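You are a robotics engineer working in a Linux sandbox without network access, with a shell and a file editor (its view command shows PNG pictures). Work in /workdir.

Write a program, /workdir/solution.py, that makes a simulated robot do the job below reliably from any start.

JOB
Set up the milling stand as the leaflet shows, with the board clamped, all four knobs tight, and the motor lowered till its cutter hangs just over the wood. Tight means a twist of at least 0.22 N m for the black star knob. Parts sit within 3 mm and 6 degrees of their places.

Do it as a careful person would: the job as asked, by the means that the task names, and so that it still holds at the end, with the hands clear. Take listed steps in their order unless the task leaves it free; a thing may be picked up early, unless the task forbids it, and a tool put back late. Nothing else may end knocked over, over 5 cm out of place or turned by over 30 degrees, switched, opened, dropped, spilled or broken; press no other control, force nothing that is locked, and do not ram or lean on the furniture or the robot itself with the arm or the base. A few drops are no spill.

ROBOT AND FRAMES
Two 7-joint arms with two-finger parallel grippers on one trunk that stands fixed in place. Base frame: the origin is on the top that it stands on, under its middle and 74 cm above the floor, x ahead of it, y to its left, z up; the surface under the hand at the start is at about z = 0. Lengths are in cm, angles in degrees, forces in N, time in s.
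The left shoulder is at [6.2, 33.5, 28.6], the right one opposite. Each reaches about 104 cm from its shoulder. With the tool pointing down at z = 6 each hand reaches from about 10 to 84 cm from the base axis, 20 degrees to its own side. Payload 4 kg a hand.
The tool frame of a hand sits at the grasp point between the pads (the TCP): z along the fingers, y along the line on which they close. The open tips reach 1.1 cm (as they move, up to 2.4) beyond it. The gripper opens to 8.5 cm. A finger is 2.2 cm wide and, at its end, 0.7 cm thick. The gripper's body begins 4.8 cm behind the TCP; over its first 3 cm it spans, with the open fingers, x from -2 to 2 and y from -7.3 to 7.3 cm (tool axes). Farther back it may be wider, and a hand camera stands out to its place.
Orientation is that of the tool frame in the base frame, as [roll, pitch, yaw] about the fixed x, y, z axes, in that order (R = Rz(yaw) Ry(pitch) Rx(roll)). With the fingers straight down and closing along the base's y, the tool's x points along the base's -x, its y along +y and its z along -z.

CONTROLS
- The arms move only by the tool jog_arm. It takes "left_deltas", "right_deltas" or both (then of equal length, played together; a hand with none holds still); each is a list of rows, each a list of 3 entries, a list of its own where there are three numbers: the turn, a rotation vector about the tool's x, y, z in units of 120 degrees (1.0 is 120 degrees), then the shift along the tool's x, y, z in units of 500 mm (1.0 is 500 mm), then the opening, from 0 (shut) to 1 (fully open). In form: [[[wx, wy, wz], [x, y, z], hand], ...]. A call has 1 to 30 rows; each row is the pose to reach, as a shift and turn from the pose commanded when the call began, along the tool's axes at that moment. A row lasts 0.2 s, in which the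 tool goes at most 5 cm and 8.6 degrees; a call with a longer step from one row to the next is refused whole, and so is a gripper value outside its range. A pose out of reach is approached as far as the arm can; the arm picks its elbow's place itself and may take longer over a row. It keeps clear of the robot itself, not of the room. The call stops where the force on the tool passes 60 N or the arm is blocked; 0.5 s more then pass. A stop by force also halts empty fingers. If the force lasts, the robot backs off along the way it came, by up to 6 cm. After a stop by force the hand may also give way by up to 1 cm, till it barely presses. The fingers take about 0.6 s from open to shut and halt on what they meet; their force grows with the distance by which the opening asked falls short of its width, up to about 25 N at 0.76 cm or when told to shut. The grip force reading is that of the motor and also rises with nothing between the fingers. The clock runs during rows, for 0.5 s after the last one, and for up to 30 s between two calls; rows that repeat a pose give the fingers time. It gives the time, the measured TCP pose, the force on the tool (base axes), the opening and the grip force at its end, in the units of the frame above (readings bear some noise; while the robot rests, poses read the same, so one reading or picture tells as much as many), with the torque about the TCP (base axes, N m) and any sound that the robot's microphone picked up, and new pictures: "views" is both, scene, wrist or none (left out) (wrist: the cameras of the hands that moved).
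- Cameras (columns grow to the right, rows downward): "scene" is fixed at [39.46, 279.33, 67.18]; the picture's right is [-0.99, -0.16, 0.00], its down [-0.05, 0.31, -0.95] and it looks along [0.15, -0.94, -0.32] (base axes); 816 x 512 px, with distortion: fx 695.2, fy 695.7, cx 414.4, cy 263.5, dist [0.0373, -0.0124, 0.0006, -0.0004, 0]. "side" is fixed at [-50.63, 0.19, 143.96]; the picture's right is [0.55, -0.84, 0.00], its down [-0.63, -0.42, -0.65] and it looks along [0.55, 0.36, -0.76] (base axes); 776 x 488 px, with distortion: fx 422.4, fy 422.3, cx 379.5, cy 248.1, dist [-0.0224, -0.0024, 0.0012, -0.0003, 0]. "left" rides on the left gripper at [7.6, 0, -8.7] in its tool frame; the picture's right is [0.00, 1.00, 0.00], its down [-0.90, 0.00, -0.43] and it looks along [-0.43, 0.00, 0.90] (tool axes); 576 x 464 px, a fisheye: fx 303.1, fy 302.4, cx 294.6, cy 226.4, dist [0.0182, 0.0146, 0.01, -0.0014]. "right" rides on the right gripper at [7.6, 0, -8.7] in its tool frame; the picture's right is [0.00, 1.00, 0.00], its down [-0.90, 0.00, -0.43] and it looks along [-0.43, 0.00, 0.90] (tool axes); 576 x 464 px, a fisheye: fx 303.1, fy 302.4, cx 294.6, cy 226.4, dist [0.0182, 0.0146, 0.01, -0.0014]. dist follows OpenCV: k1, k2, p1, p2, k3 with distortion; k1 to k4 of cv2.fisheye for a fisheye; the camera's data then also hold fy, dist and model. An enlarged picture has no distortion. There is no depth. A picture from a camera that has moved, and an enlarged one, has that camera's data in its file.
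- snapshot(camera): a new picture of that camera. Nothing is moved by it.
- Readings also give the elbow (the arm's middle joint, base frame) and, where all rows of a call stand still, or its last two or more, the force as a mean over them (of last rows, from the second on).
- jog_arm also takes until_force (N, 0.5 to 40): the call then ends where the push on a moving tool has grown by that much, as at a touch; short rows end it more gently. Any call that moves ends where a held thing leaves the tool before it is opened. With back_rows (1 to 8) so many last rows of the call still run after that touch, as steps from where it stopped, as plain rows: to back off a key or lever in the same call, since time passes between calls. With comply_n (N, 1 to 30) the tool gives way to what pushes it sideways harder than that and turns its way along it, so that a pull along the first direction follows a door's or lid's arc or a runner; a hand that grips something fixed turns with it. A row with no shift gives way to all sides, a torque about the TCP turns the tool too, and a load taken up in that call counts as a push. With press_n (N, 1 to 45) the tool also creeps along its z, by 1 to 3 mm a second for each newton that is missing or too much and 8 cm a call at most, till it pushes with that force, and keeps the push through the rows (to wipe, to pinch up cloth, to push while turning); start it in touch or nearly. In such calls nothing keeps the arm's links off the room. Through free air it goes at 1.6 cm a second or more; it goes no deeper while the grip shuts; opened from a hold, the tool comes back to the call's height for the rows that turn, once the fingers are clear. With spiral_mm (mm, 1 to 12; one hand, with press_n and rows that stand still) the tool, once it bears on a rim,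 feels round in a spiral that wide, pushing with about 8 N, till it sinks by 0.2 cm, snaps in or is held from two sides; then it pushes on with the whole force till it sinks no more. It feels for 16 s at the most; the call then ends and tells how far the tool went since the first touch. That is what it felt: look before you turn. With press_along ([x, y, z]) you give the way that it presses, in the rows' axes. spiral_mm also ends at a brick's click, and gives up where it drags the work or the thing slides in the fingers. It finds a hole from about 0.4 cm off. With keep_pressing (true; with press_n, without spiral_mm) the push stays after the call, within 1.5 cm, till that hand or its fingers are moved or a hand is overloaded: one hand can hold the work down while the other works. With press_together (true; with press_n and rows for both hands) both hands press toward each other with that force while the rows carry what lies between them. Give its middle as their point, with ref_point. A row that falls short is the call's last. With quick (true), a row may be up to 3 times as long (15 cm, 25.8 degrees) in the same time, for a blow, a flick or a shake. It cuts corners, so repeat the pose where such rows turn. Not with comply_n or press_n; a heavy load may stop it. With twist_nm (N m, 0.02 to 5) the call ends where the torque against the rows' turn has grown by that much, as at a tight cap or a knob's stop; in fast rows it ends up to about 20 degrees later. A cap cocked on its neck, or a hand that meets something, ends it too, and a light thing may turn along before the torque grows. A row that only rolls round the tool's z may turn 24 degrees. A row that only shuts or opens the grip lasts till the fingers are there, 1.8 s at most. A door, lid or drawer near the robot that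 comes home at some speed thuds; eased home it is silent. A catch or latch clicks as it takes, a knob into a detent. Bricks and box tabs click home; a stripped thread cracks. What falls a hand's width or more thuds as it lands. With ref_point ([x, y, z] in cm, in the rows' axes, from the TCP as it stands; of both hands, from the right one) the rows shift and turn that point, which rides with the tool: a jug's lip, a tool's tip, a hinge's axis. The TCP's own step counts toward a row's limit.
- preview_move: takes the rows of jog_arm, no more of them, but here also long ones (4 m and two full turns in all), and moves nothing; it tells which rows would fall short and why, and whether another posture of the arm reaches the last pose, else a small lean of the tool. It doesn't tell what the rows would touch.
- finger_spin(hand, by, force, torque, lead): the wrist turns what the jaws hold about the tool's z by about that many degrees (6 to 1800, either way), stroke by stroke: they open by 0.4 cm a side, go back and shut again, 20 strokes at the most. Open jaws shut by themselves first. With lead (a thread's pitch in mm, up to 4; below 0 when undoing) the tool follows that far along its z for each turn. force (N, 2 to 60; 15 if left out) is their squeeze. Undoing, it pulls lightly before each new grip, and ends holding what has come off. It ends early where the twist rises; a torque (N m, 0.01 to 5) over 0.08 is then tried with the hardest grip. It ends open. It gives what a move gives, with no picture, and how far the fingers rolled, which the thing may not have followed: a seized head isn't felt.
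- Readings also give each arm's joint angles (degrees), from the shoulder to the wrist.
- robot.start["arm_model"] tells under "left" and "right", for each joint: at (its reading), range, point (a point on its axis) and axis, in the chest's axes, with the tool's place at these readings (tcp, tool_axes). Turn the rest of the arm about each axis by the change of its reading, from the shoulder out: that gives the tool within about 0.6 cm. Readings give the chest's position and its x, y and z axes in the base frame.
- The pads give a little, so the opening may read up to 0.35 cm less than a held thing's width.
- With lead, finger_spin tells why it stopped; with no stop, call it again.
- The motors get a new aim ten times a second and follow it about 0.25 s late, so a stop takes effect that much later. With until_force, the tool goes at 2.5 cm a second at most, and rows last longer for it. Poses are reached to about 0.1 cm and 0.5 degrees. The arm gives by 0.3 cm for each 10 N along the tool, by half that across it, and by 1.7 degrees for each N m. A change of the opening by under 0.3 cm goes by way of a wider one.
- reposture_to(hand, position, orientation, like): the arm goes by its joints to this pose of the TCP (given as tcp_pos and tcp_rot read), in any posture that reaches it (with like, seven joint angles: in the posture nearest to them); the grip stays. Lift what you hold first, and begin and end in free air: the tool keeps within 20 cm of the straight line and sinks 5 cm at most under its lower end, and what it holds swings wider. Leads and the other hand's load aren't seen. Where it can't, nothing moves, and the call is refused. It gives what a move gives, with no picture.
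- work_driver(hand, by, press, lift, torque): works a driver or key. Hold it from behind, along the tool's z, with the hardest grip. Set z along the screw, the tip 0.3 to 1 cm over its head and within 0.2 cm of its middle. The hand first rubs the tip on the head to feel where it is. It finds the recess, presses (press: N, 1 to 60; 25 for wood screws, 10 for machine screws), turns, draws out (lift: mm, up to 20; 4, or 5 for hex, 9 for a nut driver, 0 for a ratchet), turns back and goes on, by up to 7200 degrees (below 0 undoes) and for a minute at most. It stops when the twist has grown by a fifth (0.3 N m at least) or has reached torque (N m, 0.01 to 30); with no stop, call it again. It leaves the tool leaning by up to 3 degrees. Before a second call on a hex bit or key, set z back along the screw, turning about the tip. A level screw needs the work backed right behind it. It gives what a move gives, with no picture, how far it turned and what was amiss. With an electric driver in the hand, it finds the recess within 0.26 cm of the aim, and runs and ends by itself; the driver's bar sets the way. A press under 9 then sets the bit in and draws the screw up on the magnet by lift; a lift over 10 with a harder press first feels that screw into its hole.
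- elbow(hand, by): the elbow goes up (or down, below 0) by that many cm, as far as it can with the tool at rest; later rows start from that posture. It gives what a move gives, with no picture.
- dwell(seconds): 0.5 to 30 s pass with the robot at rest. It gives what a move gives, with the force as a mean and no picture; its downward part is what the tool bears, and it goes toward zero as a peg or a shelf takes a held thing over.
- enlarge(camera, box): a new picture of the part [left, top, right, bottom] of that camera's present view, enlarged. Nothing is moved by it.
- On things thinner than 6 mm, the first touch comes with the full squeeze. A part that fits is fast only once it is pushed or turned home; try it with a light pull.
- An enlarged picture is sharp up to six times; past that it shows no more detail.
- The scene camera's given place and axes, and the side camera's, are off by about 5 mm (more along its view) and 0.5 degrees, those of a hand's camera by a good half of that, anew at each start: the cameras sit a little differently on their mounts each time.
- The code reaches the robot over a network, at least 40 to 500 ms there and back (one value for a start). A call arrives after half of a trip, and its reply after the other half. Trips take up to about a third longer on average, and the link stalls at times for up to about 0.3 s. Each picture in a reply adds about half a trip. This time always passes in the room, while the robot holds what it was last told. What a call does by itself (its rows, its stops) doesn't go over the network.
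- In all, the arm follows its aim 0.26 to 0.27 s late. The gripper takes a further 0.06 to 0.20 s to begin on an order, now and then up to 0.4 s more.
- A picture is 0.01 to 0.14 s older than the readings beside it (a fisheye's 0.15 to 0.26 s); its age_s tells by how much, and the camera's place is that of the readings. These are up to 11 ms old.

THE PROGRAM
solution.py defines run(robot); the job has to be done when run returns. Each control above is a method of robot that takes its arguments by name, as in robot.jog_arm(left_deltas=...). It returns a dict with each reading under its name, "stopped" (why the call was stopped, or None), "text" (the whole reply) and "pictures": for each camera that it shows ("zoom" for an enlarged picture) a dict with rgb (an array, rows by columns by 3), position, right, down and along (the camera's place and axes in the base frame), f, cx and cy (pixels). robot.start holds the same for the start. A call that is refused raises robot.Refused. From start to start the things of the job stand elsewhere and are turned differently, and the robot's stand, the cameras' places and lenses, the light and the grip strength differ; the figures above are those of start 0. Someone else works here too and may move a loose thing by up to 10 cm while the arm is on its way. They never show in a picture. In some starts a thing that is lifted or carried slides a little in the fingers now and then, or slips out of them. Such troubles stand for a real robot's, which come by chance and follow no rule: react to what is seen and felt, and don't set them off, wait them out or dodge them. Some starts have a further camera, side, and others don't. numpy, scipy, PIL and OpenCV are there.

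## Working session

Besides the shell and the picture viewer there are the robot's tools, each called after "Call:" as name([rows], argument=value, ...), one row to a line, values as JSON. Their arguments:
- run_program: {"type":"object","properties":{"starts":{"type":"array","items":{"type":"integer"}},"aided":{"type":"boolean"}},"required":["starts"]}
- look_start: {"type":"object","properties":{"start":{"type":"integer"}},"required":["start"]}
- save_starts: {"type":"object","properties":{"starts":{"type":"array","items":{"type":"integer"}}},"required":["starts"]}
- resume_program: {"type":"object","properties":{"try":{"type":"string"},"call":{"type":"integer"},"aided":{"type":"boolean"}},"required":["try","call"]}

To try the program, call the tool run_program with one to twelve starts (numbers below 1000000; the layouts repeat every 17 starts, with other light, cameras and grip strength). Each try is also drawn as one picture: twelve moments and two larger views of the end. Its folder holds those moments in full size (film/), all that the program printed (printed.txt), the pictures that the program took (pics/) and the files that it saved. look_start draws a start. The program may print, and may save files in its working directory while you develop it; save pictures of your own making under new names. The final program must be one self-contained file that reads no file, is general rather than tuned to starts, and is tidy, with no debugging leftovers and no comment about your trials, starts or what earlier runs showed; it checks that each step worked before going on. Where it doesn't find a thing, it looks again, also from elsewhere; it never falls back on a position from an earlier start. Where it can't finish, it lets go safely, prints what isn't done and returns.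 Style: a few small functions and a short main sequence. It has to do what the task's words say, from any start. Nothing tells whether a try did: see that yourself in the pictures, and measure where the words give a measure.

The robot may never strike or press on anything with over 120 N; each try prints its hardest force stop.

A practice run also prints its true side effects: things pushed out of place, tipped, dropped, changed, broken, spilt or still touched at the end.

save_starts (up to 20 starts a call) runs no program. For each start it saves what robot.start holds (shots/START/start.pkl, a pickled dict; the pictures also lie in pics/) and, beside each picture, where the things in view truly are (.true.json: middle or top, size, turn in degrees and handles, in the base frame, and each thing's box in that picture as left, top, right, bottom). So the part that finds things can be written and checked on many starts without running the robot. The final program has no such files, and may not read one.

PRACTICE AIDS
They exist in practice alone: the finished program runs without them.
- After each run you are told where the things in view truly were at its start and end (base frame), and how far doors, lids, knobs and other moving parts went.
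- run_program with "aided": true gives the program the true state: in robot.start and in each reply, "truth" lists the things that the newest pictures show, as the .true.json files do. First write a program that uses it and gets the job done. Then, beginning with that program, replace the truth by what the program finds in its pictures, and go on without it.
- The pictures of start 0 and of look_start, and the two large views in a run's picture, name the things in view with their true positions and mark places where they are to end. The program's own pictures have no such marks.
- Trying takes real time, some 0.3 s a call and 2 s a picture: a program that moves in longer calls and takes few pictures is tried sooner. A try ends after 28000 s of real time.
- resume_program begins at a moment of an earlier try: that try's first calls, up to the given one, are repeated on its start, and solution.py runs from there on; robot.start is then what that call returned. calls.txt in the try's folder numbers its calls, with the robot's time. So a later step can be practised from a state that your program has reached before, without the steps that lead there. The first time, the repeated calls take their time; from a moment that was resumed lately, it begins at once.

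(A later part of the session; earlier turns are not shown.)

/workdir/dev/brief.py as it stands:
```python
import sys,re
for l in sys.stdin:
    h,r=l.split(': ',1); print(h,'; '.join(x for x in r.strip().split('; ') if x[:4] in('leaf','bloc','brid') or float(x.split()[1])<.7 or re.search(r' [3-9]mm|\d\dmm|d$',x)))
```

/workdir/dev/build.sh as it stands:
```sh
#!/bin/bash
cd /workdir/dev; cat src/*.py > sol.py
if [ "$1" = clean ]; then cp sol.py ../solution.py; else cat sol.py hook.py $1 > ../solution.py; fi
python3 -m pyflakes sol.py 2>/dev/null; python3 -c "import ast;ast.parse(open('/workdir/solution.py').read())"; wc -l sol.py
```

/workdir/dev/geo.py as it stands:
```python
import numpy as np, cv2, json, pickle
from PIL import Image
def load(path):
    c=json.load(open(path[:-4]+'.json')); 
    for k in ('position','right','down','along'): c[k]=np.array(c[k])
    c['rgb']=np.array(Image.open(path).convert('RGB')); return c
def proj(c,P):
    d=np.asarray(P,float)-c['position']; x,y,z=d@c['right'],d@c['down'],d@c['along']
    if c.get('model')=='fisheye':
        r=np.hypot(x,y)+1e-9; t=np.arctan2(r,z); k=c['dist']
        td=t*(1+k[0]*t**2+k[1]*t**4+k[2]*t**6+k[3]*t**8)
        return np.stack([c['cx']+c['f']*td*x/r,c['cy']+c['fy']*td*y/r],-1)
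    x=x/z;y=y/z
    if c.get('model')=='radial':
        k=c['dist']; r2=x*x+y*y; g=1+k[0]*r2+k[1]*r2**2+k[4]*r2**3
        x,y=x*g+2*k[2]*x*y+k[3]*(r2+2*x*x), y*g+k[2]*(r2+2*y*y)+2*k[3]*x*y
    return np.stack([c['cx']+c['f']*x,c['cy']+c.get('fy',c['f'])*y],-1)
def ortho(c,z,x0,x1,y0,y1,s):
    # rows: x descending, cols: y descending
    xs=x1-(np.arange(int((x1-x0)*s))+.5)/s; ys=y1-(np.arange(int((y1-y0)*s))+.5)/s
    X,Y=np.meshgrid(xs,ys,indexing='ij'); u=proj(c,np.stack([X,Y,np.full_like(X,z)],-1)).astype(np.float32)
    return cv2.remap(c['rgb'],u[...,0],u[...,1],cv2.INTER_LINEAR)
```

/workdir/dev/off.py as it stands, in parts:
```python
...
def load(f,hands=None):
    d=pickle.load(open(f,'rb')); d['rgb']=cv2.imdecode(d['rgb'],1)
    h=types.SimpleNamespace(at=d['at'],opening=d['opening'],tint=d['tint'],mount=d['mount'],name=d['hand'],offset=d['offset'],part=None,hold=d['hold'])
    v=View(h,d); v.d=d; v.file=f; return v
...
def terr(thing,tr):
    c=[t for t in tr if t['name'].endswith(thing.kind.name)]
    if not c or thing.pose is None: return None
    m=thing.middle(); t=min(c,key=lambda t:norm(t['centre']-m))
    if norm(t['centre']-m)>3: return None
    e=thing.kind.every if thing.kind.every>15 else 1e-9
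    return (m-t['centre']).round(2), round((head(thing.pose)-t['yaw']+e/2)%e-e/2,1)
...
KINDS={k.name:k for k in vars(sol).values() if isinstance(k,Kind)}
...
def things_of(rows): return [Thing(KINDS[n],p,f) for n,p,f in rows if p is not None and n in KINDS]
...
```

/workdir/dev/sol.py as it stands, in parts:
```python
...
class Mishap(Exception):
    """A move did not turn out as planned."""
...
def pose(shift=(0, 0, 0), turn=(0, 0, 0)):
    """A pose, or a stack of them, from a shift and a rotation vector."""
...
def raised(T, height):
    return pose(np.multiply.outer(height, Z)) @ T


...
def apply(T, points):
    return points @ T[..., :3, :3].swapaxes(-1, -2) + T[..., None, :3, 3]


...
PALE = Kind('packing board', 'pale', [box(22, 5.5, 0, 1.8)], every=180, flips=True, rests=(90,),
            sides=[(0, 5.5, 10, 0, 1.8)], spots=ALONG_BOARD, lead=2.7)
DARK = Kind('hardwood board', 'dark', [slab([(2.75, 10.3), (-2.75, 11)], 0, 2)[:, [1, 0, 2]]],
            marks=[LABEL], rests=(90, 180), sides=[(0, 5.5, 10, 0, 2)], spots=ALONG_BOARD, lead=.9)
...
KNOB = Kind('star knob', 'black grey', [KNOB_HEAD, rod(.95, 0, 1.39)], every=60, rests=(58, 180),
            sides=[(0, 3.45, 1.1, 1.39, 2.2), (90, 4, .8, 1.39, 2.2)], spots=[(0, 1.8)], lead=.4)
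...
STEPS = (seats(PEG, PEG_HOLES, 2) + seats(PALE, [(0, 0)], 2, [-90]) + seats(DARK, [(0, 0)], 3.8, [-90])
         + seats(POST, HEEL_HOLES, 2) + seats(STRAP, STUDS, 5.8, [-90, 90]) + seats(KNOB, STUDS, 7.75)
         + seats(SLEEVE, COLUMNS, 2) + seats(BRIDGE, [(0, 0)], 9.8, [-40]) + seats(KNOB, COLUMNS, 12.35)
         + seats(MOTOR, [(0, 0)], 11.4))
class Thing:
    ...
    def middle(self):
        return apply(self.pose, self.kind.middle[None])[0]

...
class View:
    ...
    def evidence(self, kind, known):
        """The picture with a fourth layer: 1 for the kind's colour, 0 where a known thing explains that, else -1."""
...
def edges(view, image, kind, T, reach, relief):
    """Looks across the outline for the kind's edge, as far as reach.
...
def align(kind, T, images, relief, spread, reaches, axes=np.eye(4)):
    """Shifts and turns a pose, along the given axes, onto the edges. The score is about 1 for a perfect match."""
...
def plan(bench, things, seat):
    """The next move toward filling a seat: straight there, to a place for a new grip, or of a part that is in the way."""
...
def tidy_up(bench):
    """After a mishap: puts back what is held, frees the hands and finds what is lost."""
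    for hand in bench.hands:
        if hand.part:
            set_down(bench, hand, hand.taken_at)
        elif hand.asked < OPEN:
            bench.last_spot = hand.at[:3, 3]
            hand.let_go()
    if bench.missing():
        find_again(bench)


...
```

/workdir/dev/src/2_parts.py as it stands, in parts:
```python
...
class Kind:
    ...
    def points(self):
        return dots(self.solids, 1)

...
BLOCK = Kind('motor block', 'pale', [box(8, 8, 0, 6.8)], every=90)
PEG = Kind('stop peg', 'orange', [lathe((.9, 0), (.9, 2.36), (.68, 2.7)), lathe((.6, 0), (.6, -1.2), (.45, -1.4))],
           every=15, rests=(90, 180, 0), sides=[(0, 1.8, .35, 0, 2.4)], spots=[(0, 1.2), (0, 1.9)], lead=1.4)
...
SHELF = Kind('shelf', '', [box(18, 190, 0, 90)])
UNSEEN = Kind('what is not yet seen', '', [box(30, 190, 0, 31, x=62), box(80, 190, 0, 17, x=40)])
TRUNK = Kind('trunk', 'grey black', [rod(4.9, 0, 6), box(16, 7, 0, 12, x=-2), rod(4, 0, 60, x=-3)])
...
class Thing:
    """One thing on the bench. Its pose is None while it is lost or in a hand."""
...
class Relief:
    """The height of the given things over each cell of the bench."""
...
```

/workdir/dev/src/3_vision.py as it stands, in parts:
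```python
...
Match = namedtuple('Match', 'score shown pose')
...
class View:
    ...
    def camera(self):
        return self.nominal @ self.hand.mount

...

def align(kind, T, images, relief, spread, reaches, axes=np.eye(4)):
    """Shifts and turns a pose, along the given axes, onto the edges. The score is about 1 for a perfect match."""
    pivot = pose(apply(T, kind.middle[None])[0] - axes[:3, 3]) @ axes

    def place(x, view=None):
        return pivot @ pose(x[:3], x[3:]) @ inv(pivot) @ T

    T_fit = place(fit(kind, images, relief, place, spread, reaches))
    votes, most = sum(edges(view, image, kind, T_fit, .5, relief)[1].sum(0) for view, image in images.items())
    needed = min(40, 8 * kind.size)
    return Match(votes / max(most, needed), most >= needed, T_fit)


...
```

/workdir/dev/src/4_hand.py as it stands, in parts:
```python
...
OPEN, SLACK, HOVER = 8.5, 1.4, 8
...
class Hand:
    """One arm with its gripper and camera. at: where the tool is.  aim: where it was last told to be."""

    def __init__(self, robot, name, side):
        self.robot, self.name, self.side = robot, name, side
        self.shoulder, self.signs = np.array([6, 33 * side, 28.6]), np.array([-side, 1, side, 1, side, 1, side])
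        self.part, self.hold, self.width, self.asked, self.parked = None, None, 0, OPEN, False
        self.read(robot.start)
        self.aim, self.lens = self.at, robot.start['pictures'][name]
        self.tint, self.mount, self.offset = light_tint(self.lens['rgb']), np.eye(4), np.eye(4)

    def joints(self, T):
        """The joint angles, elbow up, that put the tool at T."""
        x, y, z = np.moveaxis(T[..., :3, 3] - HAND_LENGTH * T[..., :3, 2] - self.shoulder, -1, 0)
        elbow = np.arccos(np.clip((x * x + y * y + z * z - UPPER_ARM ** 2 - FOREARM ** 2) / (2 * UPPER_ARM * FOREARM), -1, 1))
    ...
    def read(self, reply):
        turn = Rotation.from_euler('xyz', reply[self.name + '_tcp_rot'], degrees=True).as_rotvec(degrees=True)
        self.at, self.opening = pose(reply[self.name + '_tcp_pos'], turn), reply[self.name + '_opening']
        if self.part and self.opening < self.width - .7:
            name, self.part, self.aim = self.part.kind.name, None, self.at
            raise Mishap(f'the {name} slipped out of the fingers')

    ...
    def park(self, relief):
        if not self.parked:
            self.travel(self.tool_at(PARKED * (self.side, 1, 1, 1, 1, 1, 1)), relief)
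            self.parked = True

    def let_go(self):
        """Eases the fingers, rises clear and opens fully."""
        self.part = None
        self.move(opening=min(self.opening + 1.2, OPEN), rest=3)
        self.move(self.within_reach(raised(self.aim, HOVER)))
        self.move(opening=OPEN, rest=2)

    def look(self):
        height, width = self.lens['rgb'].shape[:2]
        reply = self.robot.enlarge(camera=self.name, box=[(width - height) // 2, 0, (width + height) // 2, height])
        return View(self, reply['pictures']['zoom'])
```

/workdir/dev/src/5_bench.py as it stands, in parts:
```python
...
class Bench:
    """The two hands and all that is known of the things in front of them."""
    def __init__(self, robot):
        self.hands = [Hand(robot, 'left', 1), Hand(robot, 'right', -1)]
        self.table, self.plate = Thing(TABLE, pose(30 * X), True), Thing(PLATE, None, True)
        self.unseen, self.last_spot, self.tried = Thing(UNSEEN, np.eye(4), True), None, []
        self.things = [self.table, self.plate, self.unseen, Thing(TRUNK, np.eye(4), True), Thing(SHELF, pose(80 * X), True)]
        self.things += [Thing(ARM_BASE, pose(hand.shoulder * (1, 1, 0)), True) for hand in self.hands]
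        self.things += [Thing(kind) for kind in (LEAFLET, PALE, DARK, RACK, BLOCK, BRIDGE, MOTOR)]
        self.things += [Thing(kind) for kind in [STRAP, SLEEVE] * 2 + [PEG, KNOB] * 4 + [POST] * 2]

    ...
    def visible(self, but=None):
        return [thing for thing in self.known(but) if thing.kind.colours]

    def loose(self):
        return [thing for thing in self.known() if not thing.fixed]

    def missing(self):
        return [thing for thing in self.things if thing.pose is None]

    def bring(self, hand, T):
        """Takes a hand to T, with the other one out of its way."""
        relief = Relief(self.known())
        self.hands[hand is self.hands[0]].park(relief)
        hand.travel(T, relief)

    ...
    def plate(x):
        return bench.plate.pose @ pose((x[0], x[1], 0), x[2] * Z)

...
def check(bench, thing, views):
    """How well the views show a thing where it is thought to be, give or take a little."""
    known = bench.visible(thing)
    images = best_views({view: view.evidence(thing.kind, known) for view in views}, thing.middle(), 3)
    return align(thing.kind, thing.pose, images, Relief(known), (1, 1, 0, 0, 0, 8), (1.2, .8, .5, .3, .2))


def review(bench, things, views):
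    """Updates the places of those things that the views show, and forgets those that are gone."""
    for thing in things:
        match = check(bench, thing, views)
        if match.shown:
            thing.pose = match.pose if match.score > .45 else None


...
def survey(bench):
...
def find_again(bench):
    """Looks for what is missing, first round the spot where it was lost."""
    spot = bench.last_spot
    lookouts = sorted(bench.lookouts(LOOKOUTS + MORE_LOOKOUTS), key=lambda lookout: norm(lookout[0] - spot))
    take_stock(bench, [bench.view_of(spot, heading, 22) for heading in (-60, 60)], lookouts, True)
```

View /workdir/pics/a.jpg

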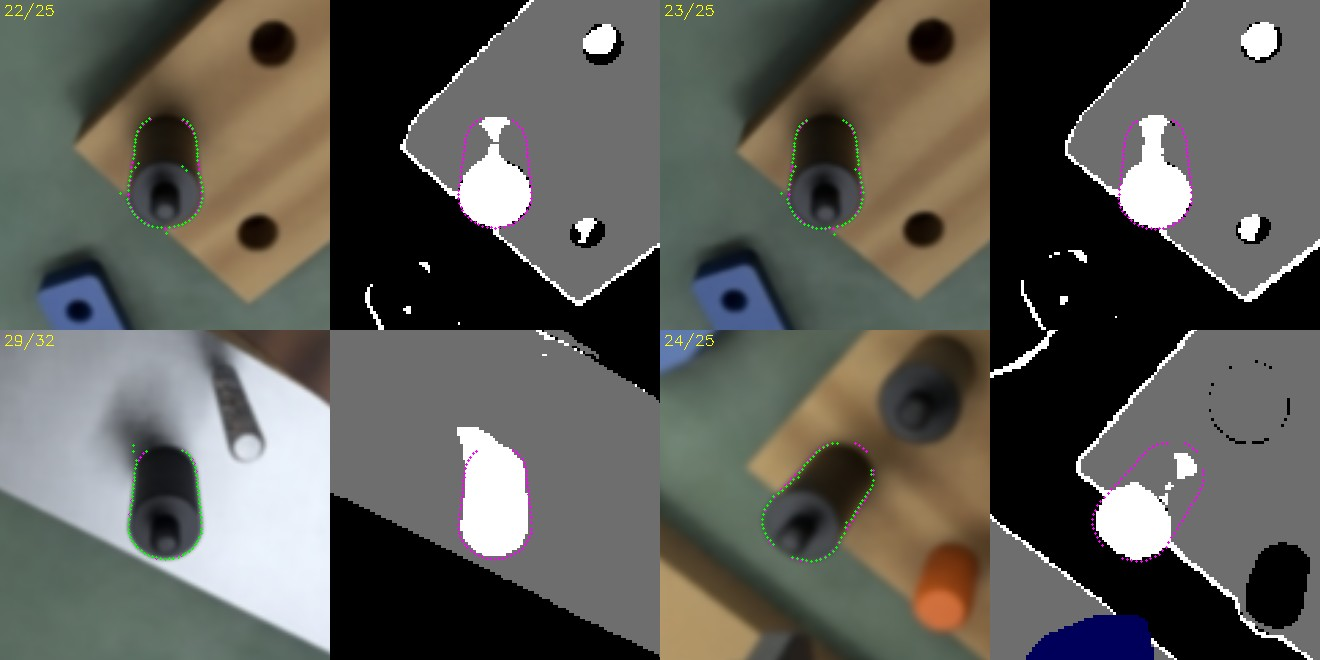

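```bash
cd /workdir/dev; export OMP_NUM_THREADS=1 OPENBLAS_NUM_THREADS=1; sed -i "s/PEG = Kind('stop peg', 'orange',/PEG = Kind('stop peg', 'orange dark',/" src/2_parts.py; cat > t14.py <<'E'
from off import *
import collections
res=collections.defaultdict(list)
for d in sys.argv[1:]:
  for f in sorted(glob.glob(d+'/v*.pkl')):
    v=load(f)
    if v.d['held'] or any(n=='what is not yet seen' for n,_,_ in v.d['things']): continue
    th=things_of(v.d['things']); c=[t for t in th if t.kind.sides and not t.fixed]
    if not c: continue
    tip=v.hand.at[:3,3]-8*Z
    p=min(c,key=lambda t:norm(apply(t.pose,t.kind.points())-tip,axis=1).min())
    if norm(apply(p.pose,p.kind.points())-tip,axis=1).min()>2.5: continue
    known=[t for t in th if t is not p and t.kind.colours]; im=v.evidence(p.kind,known); rel=Relief(known)
    m=align(p.kind,p.pose,{v:im},rel,(1,1,0,0,0,8),(1.2,.8,.5,.3,.2))
    vo=edges(v,im,p.kind,m.pose,.5,rel)[1]; e=terr(Thing(p.kind,m.pose),v.d['truth'] or [])
    onp=abs(p.pose[1,3]-th[1].pose[1,3])<19 and abs(p.pose[0,3]-30.5)<11
    res[p.kind.name,onp].append(f"{vo[:,0].sum():.0f}/{vo[:,1].sum():.0f}/{len(vo)}"+(f"e{10*norm(e[0][:2]):.0f}" if e else ''))
for k in sorted(res): print(k,*res[k])
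E
python3 t14.py ../runs/013_start*
```

```text
('depth sleeve', np.False_) 108/108/130e0 116/116/130e0 102/102/107e1 102/102/109e1 108/108/111e0 123/123/130e1 122/123/130e2 126/126/130e0
('depth sleeve', np.True_) 96/97/118e1 96/103/114e1 78/86/105e0 76/93/107e1 87/91/107e1 79/79/86
('hardwood board', np.False_) 155/124/130e1 152/122/130e1 136/118/130e1
('hardwood board', np.True_) 134/103/130e1 106/111/130e1 125/102/130e1
('heel post', np.False_) 18/18/64e1 27/29/64e0 16/16/63e1 21/25/63e1 24/27/64e0 22/25/64e2 23/25/63e2
('heel post', np.True_) 20/25/64e1 30/33/64e1 23/27/63e1 28/29/63e1 23/26/64e0 29/32/63e1
('milling motor', np.False_) 55/67/69e1 63/65/67e1 54/66/67e0
('milling motor', np.True_) 26/40/70e1 28/40/67e0 40/47/66e1
('motor bridge', np.False_) 78/78/89e1 74/78/88e2 78/78/90
('motor bridge', np.True_) 24/24/89e1 30/31/88e2 39/39/89e1
('packing board', np.False_) 116/120/130e0 116/117/130e1 118/120/130e0
('packing board', np.True_) 100/107/130e1 91/107/128e1 115/117/130e1 112/113/128e1 103/106/128e1
('star knob', np.False_) 67/77/85e1 64/77/85e1 58/78/85 61/76/85 67/77/85 62/76/85 58/76/85e0 56/76/84e1 62/79/85e0 62/78/85e1 65/81/85 62/79/84 66/77/85 62/66/72e0 66/77/85e0
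('star knob', np.True_) 44/75/85e2 35/45/86e1 36/45/85 41/51/85 54/65/85 34/37/85 38/56/85e1 29/36/86e3 54/60/85e0 35/44/85 34/47/85 47/55/86e1
('stop peg', np.False_) 48/48/49e0 49/49/49e1 49/49/49e0 49/49/49e1 47/47/47e2 47/47/47e1 47/47/47e1 51/52/54e1 48/48/48e1 48/48/48e1 45/46/47e1 46/47/48e2
('stop peg', np.True_) 47/47/49e1 47/47/49e1 46/47/49e1 44/45/47e0 46/46/47e1 44/44/46e1 44/45/47e1 45/45/46e1 41/42/46e0 43/44/48e0 44/45/46e2 42/43/47e0 42/42/47e1 52/52/53e1 35/38/46e0 37/41/48e1 47/48/49e1 44/45/48e1 45/46/48e1 45/45/48e1
('strap clamp', np.False_) 110/119/130e1 99/114/130e2 108/114/130e2 105/117/130e2 91/115/130e2 105/120/130e2
('strap clamp', np.True_) 91/96/130e1 103/105/130e0 95/101/130e2 97/99/130e1 99/101/130e0 106/107/130e2
```

```bash
cd /workdir/dev; export OMP_NUM_THREADS=1 OPENBLAS_NUM_THREADS=1; cat > t15.py <<'E'
from off import *
import collections
res=collections.defaultdict(list)
for d in sys.argv[1:]:
  prev=None
  for f in sorted(glob.glob(d+'/v*.pkl')):
    dd=pickle.load(open(f,'rb'))
    if not dd['held']: prev=None; continue
    v=load(f); kind=KINDS[v.d['held']]; known=[t for t in things_of(v.d['things']) if t.kind.colours]; at,hold=v.hand.at,v.d['hold']
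    images={v:v.evidence(kind,known)}
    m=align(kind,at@hold,images,Relief(known),(.1,.1,1,3,3,5),(1,.7,.5,.3,.2),at)
    seen=inv(at)@m.pose; mid=apply(hold,kind.middle[None])
    c=[t for t in v.d['truth'] or [] if t['name'].endswith(kind.name)]; tr=None
    if c:
        t=min(c,key=lambda t:norm(t['centre']-apply(at,mid)[0])); tr=apply(inv(at),np.array([t['centre']]))[0]-mid[0]
        if norm(tr)>3: tr=None
    if prev is None: prev=(seen,tr,m.score); continue
    s=seen@inv(prev[0]); I=lambda a,k:' '.join(str(round(x*k)) for x in a)
    res[kind.name].append(f"<{I((apply(s,mid)-mid)[0],10)}/{I(Rotation.from_matrix(s[:3,:3]).as_rotvec(degrees=True),1)} s{prev[2]:.1f},{m.score:.1f}"+(f" T {I(tr-prev[1],10)}>" if tr is not None and prev[1] is not None else '>')); prev=None
for k in sorted(res): print(k,*res[k])
E
python3 t15.py ../runs/013_start*
```

```text
depth sleeve <0 0 0/0 -1 -1 s1.0,1.0 T 0 0 0> <0 0 -1/0 -1 0 s1.0,1.0 T 1 1 -1> <0 0 -1/0 0 0 s1.0,1.0 T 0 0 -1> <0 0 0/0 -1 -1 s1.0,1.0 T 0 1 -1> <0 0 4/0 0 0 s1.0,1.0 T 0 -1 4> <0 -1 0/0 -3 0 s0.9,1.0 T 0 0 1>
hardwood board <0 0 -1/-1 0 0 s1.2,1.2 T -1 1 -1> <0 0 0/0 0 0 s1.0,0.9 T -1 -1 0> <0 0 -1/0 0 0 s1.1,1.1 T 0 0 -1>
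heel post <0 -1 -1/0 0 0 s0.1,0.2 T 0 0 0> <0 0 0/0 0 0 s0.4,0.4 T 0 0 -1> <0 0 -1/1 -2 0 s0.2,0.3 T 0 0 0> <0 -1 -1/0 -1 0 s0.4,0.4 T 1 0 0> <0 0 1/0 1 0 s0.4,0.3 T 1 0 1> <1 0 13/0 5 0 s0.4,0.4 T -2 0 15> <-1 0 -2/1 -4 0 s0.4,0.4 T -1 0 -1>
milling motor <0 0 1/0 1 0 s0.8,0.5 T 0 1 1> <0 0 0/0 0 0 s0.9,0.7 T 0 0 0> <0 0 5/0 1 0 s0.6,0.7 T 0 0 5>
motor bridge <0 -1 0/0 -1 0 s0.9,0.2 T 1 0 0> <0 0 1/1 0 0 s1.0,0.5 T 0 0 0> <0 1 0/0 0 0 s1.0,0.5>
packing board <0 -1 5/-1 0 0 s1.0,1.0 T 0 1 5> <-1 -1 0/-1 0 0 s1.0,1.0 T 0 0 0> <0 0 0/0 0 0 s1.0,1.0 T -1 0 0> <0 0 0/-1 0 0 s1.0,1.0 T 0 0 -1>
star knob <-2 0 1/1 6 -1 s0.7,0.7 T 0 0 -1> <-2 0 1/1 6 0 s0.8,1.0 T 0 0 0> <-1 1 1/2 3 -3 s0.7,0.9> <-2 0 2/0 6 0 s0.8,0.7> <-1 0 2/0 3 -1 s0.6,0.8> <-2 0 3/1 6 0 s0.8,1.0> <1 0 0/0 -3 0 s0.8,0.7 T 0 0 0> <-2 0 0/0 5 -2 s0.6,0.8 T -1 1 0> <-1 1 0/1 3 1 s0.5,1.0 T 0 0 -1> <-2 0 2/1 6 -1 s0.9,0.8> <-1 0 1/0 4 1 s0.7,0.9> <1 0 0/1 -3 0 s0.9,0.5 T 1 -1 0>
stop peg <0 0 0/0 1 0 s0.5,0.8 T 0 0 0> <0 0 0/0 0 0 s0.5,0.9 T 0 0 0> <0 0 0/0 0 0 s0.5,0.8 T -1 0 0> <0 0 0/0 0 0 s0.5,0.9 T 0 0 0> <0 -1 -1/1 -2 0 s0.5,0.8 T -1 0 0> <0 0 0/0 1 0 s0.5,0.8 T 0 1 0> <0 0 0/1 -1 0 s0.4,0.8 T 1 0 0> <0 0 0/1 1 0 s0.5,0.8 T 0 0 1> <0 -1 0/0 0 0 s0.5,0.8 T 0 0 0> <0 0 1/-1 1 0 s0.5,0.8 T 0 -1 1> <0 0 0/0 0 0 s0.4,1.0 T 0 0 0> <0 0 -1/0 0 0 s0.5,0.7 T 0 1 0> <0 0 0/1 -1 0 s0.5,0.9 T -1 -1 1> <0 0 1/1 1 0 s0.5,0.8 T -1 0 1> <0 0 0/1 0 0 s0.5,0.8 T -1 0 0> <0 0 -1/1 0 0 s0.5,0.9 T 0 0 1>
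strap clamp <0 0 0/0 0 0 s1.0,1.0 T -1 0 0> <-1 0 0/0 0 0 s1.0,1.0 T 0 0 0> <-2 0 0/0 -1 0 s1.0,1.0 T -1 1 0> <0 1 1/0 -1 0 s1.0,1.0 T 0 -1 0> <0 0 0/0 0 0 s1.0,1.0 T 1 0 0> <0 1 3/0 -1 0 s1.0,1.0 T 0 0 2>
```

```bash
cd /workdir/dev; python3 - <<'E'
import re
def sub(f,a,b):
    s=open(f).read(); assert a in s,(f,a); open(f,'w').write(s.replace(a,b))
sub('src/3_vision.py',"def align(kind, T, images, relief, spread, reaches, axes=np.eye(4)):\n    \"\"\"Shifts and turns a pose, along the given axes, onto the edges. The score is about 1 for a perfect match.\"\"\"",
"def align(kind, T, images, relief, spread, reaches, axes=np.eye(4), proof=1):\n    \"\"\"Shifts and turns a pose, along the given axes, onto the edges.\n\n    The score is about 1 for a perfect match; proof scales how much of the outline has to agree for that.\n    \"\"\"")
sub('src/3_vision.py',"""    votes, most = sum(edges(view, image, kind, T_fit, .5, relief)[1].sum(0) for view, image in images.items())
    needed = min(40, 8 * kind.size)
    return Match(votes / max(most, needed), most >= needed, T_fit)""",
"""    votes = np.vstack([edges(view, image, kind, T_fit, .5, relief)[1] for view, image in images.items()])
    agreeing, telling, needed = *votes.sum(0), min(40, 8 * kind.size)
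    return Match(agreeing / max(telling, len(votes) / 4, proof * needed), len(votes) >= needed, T_fit)""")
sub('src/5_bench.py',"(1, 1, 0, 0, 0, 8), (1.2, .8, .5, .3, .2))","(1, 1, 0, 0, 0, 8), (1.2, .8, .5, .3, .2), proof=.5)")
sub('src/5_bench.py',"""def review(bench, things, views):
    \"\"\"Updates the places of those things that the views show, and forgets those that are gone.\"\"\"
    for thing in things:
        match = check(bench, thing, views)
        if match.shown:
            thing.pose = match.pose if match.score > .45 else None
""","""def review(bench, things, views, target=None):
    \"\"\"Updates the places of the things that the views show, and forgets what is gone. The target has to be seen.\"\"\"
    for thing in things:
        match = check(bench, thing, views)
        if match.score > .45 and (match.shown or thing is target):
            thing.pose = match.pose
        elif match.score < .3 and match.shown or thing is target:
            thing.pose = None
""")
sub('src/4_hand.py',"""        self.part, self.hold, self.width, self.asked, self.parked = None, None, 0, OPEN, False
""","""        self.part = self.hold = self.seen = self.origin = None
        self.width, self.asked, self.parked = 0, OPEN, False
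""")
sub('src/4_hand.py',"""    \"\"\"One arm with its gripper and camera. at: where the tool is.  aim: where it was last told to be.\"\"\"
""","""    \"\"\"One arm with its gripper and camera.

    at: where the tool is.  aim: where it was last told to be.
    part: what it holds.  origin: where that was taken.  hold: its pose in the tool frame.  seen: the same by camera.
    \"\"\"
""")
E
cat > src/7_task.py <<'E'
# ---------------------------------------------------------------- the steps

def in_hand(bench, hand):
    """Where the camera sees the held part, in the tool frame."""
    view, kind, known = hand.look(), hand.part.kind, bench.visible()
    images = {view: view.evidence(kind, known)}
    match = align(kind, hand.at @ hand.hold, images, Relief(known), (.1, .1, 1, 3, 3, 5), (1, .7, .5, .3, .2), hand.at)
    return inv(hand.at) @ match.pose


def pick(bench, move):
    """Looks at a thing from close by, grips it and draws it up."""
    thing, hand, grip = move.thing, move.hand, move.grip
    planned, bench.last_spot = thing.pose, thing.middle()
    bench.tried.append((hand, planned @ move.like @ grip.tool))
    bench.bring(hand, raised(planned @ move.like @ grip.tool, HOVER))
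    review(bench, [other for other in bench.loose() if norm(other.middle() - bench.last_spot) < 12], [hand.look()], thing)
    if bench.missing() or norm((thing.pose - planned)[:3, 3]) > .6:
        raise Mishap('something is not where it was')
    tool = thing.pose @ move.like @ grip.tool
    hand.move(raised(tool, HOVER), grip.width + SLACK, rest=1)
    if hand.move(raised(tool, 4), until_force=8) or hand.move(tool, until_force=6):
        raise Mishap('the fingers met something')
    error = (inv(hand.at) @ tool)[:3, 3]
    if norm(error) > .4:
        raise Mishap('the hand fell short')
    hand.move(opening=0, rest=3)
    if abs(hand.opening - grip.width + .15) > .6:
        raise Mishap(f'the fingers missed the {thing.kind.name}')
    hand.part, hand.width, hand.hold = thing, hand.opening, pose(error * (1, 0, 1)) @ inv(grip.tool)
    hand.origin, thing.pose = thing.pose @ move.like, None
    hand.seen = in_hand(bench, hand)
    hand.move(raised(tool, min(thing.kind.lead, 2.5)), until_force=25)


def carry(bench, hand, target, height):
    """Brings the held part over a place, and allows for any way that it has slid. Returns the tool's pose there."""
    kind = hand.part.kind
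    bench.tried.append((hand, target @ inv(hand.hold)))
    bench.bring(hand, raised(target @ inv(hand.hold), height))
    seen, corners = in_hand(bench, hand), np.vstack(kind.solids)
    if kind is not KNOB and norm(apply(seen, corners) - apply(hand.seen, corners), axis=1).max() > .4:
        hand.hold, hand.seen = seen @ inv(hand.seen) @ hand.hold, seen
        hand.move(raised(target @ inv(hand.hold), height), until_force=10)
    return target @ inv(hand.hold)


def set_down(bench, hand, target):
    """Lowers the held part until it bears, and lets go."""
    hand.move(raised(carry(bench, hand, target, min(hand.part.kind.lead, 6) + 1.5), -.5), until_force=5)
    hand.part.pose = target
    hand.let_go()


def insert(bench, hand, seat):
    """Brings the held part over its seat and pushes it home, feeling for the way in."""
    kind = hand.part.kind
    tool = carry(bench, hand, seat, kind.lead + 2)
    hand.move(raised(tool, -.5), until_force=5 if kind is KNOB else 8)
    for radius in (4, 7):
        if hand.at[2, 3] - tool[2, 3] > radius / 16:
            feel = dict(comply_n=3) if kind in (PALE, DARK) else dict(spiral_mm=radius)
            hand.move(rest=5, press_n=15, press_along=(-hand.at[2, :3]).tolist(), **feel)
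    if hand.at[2, 3] - tool[2, 3] > (1 if kind is KNOB else .55):
        raise Mishap(f'the {kind.name} does not go in')
    hand.part.pose, hand.part, bench.last_spot = seat, None, seat[:3, 3]


def tighten(hand):
    """Spins the knob between the fingers down its thread. Returns how far it sank if it came tight there, else 0."""
    top = hand.at[2, 3]
    for _ in range(6):
        reply = hand.robot.finger_spin(hand=hand.name, by=1800, lead=1.25, torque=.35, force=20)
        hand.read(reply)
        hand.aim, hand.asked, sunk = hand.at, hand.opening, top - hand.at[2, 3]
        if sunk > 1.4:
            break
        if sunk > .4 and 'rose to the torque' in reply['text']:
            return sunk
    return 0


def seat_part(bench, move):
    """Puts the held part in, and makes sure that it sits there."""
    thing, hand, kind = move.thing, move.hand, move.thing.kind
    seat = hand.offset @ move.target
    insert(bench, hand, seat)
    sunk = tighten(hand) if kind is KNOB else 0
    hand.let_go()
    if sunk:
        thing.pose, thing.fixed = raised(seat, -sunk), True
        return
    review(bench, [thing], [hand.look()], thing)
    if kind is KNOB or thing.pose is None or norm((thing.pose - seat)[:2, 3]) > (.22 if kind in (PALE, DARK) else .4):
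        raise Mishap(f'the {kind.name} does not sit right')
    thing.fixed = True


def free_hands(bench):
    """Puts back what is held, and opens the fingers."""
    for hand in bench.hands:
        if hand.part:
            set_down(bench, hand, hand.origin)
        elif hand.asked < OPEN:
            bench.last_spot = hand.at[:3, 3]
            hand.let_go()


def install(bench, kind, seat):
    """Does one step of the leaflet, and goes on from whatever happens on the way."""
    things, bench.tried = [thing for thing in bench.things if thing.kind is kind and not thing.fixed], []
    for _ in range(14):
        try:
            free_hands(bench)
            if bench.missing():
                find_again(bench)
            move = plan(bench, things, seat)
            things = [move.thing] if move.thing.kind is kind else things
            pick(bench, move)
            if move.to_seat:
                return seat_part(bench, move)
            set_down(bench, move.hand, move.target)
        except bench.troubles as trouble:
            print(f'{kind.name}: {trouble}')
    raise Mishap(f'the {kind.name} cannot be put in')


def withdraw(bench):
    """Leaves both hands empty and clear of the stand."""
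    for _ in range(3):
        try:
            free_hands(bench)
            for hand in sorted(bench.hands, key=lambda hand: not hand.parked):
                hand.park(Relief(bench.known()))
            return
        except bench.troubles as trouble:
            print(f'Withdrawing: {trouble}')


E
cat > src/9_main.py <<'E'
def run(robot):
    bench, steps = Bench(robot), list(STEPS)
    try:
        survey(bench)
        while steps:
            kind, seat = steps[0]
            install(bench, kind, bench.plate.pose @ seat)
            steps.pop(0)
    except bench.troubles as trouble:
        print(f'Stopped: {trouble}. Not done:', ', '.join(kind.name for kind, _ in steps))
    withdraw(bench)
E
python3 - <<'E'
def sub(f,a,b):
    s=open(f).read(); assert a in s,(f,a); open(f,'w').write(s.replace(a,b))
sub('/workdir/dev/src/5_bench.py',"""        self.hands = [Hand(robot, 'left', 1), Hand(robot, 'right', -1)]
""","""        self.hands, self.troubles = [Hand(robot, 'left', 1), Hand(robot, 'right', -1)], (Mishap, robot.Refused)
""")
sub('/workdir/dev/src/7_task.py',"for hand in sorted(bench.hands, key=lambda hand: not hand.parked):","for hand in bench.hands:")
E
cat t2.py | head -70; cat t6.py; ./build.sh
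```

```text
from off import *
class Mock:
    class Refused(Exception): pass
    def __init__(s,n):
        s.start=pickle.load(open(f'/workdir/shots/{n}/start.pkl','rb')); s.o=dict(s.start,stopped=None); s.n=0
    def put(s,h,T):
        s.o[h+'_tcp_pos']=list(T[:3,3]); s.o[h+'_tcp_rot']=list(Rotation.from_matrix(T[:3,:3]).as_euler('xyz',degrees=True)); return dict(s.o)
    def reposture_to(s,hand,position,orientation,like):
        print('  rep',hand,np.round(position,1),np.round(like)); return s.put(hand,pose(position,Rotation.from_euler('xyz',orientation,degrees=True).as_rotvec(degrees=True)))
    def jog_arm(s,views,**kw):
        h='left' if 'left_deltas' in kw else 'right'; r=kw[h+'_deltas'][-1]; T=tcp(s.o,h)@pose(np.array(r[1])*50,np.array(r[0])*120); print('  jog',h,T[:3,3].round(1)); return s.put(h,T)
if __name__=='__main__':
    Hand.look=lambda *a:None
    for n,y in((0,20),(3,-20)):
        b=Bench(Mock(n)); h=b.hands[0]
        for h in b.hands: print((h.tool_at(np.array(b.robot.start[h.name+'_joint angles'])*h.signs)-h.at)[:3].round(2).ravel())
        b.view_of((30,5),30,0,b.hands[:1]); b.plate.pose=pose((30.5,y,0))
        for h in b.hands:
            for height, heading in ((29, -85), (21, 0), (25, 85)): b.view_of(b.plate.middle(), height, heading, [h], 50)
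            for x in (42,22): b.view_of((x,y+36*h.side),27,0,[h])
from off import *
from multiprocessing import Pool
def one(s):
    vs=load_run(f'/workdir/runs/012_start{s}'); b=bench_of(s,vs); tr=truths(vs); out=[]
    for n in ('left','right'):
        v=start_view(s%17,n); v.hand.mount=[w for w in vs if getattr(w.hand,'name','')==n][0].hand.mount; vs.append(v)
    t0=time.process_time()
    os=sol.search
    def srch(kind,*a):
        r=os(kind,*a); e=terr(Thing(kind,r.pose),tr)
        out.append(f"{kind.name.split()[-1][:4]} {r.score:.2f}"+('' if r.pose is None else f" {norm(e[0][:2])*10:.0f}mm" + (f"/{e[1]:.0f}d" if abs(e[1])>2 else '') if e else f" @{r.pose[0,3]:.1f},{r.pose[1,3]-b.plate.pose[1,3]:.1f}")); return r
    sol.search=srch
    try: take_stock(b,vs,[],False)
    except Mishap: pass
    sol.search=os
    pickle.dump([(t.kind.name,t.pose,t.fixed) for t in b.things],open(f'/workdir/dev/stock{s}.pkl','wb'))
    return f'{s} ({time.process_time()-t0:.0f}s): '+'; '.join(out)
if __name__=='__main__':
    for r in Pool(2).imap(one,[int(a) for a in sys.argv[1:]] or range(1,13)): print(r)
973 sol.py
```

```bash
cd /workdir/dev; export OMP_NUM_THREADS=1 OPENBLAS_NUM_THREADS=1; python3 t6.py | python3 brief.py
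```

```text
1 (26s) leaf 0.80 @48.3,-1.0; bloc 0.84 @54.6,-28.9; brid 0.85 2mm
2 (28s) leaf 0.75 @46.0,-1.6; bloc 0.83 @47.8,-30.0; brid 0.80 0mm
3 (31s) leaf 0.90 @50.4,-3.6; bloc 0.88 @48.9,-32.1; brid 0.79 2mm; post 0.69 1mm; post 0.67 0mm
4 (30s) leaf 0.77 @48.8,-1.5; bloc 0.85 @52.4,-30.1; brid 0.80 1mm
5 (28s) leaf 0.82 @48.6,-2.4; bloc 0.87 @47.9,-30.3; brid 0.83 1mm; post 0.68 1mm
6 (27s) leaf 0.81 @47.7,-0.9; bloc 0.87 @49.1,-30.5; brid 0.80 1mm
7 (26s) leaf 0.73 @50.8,0.0; bloc 0.90 @50.5,-27.7; brid 0.81 1mm
8 (25s) leaf 0.80 @47.3,-3.3; bloc 0.89 @51.0,-31.2; brid 0.80 1mm; knob 0.93 1mm/-2d
9 (28s) leaf 0.85 @50.0,-3.7; bloc 0.83 @50.6,-30.6; brid 0.73 2mm; post 0.67 0mm; post 0.65 1mm
10 (24s) leaf 0.73 @50.8,0.2; bloc 0.88 @48.4,-31.4; brid 0.81 1mm
11 (24s) leaf 0.89 @51.0,-0.4; bloc 0.83 @47.7,-28.5; brid 0.80 1mm
12 (29s) leaf 0.81 @49.1,-0.0; bloc 0.91 @48.9,-32.5; brid 0.77 1mm; post 0.68 1mm; post 0.64 0mm
```

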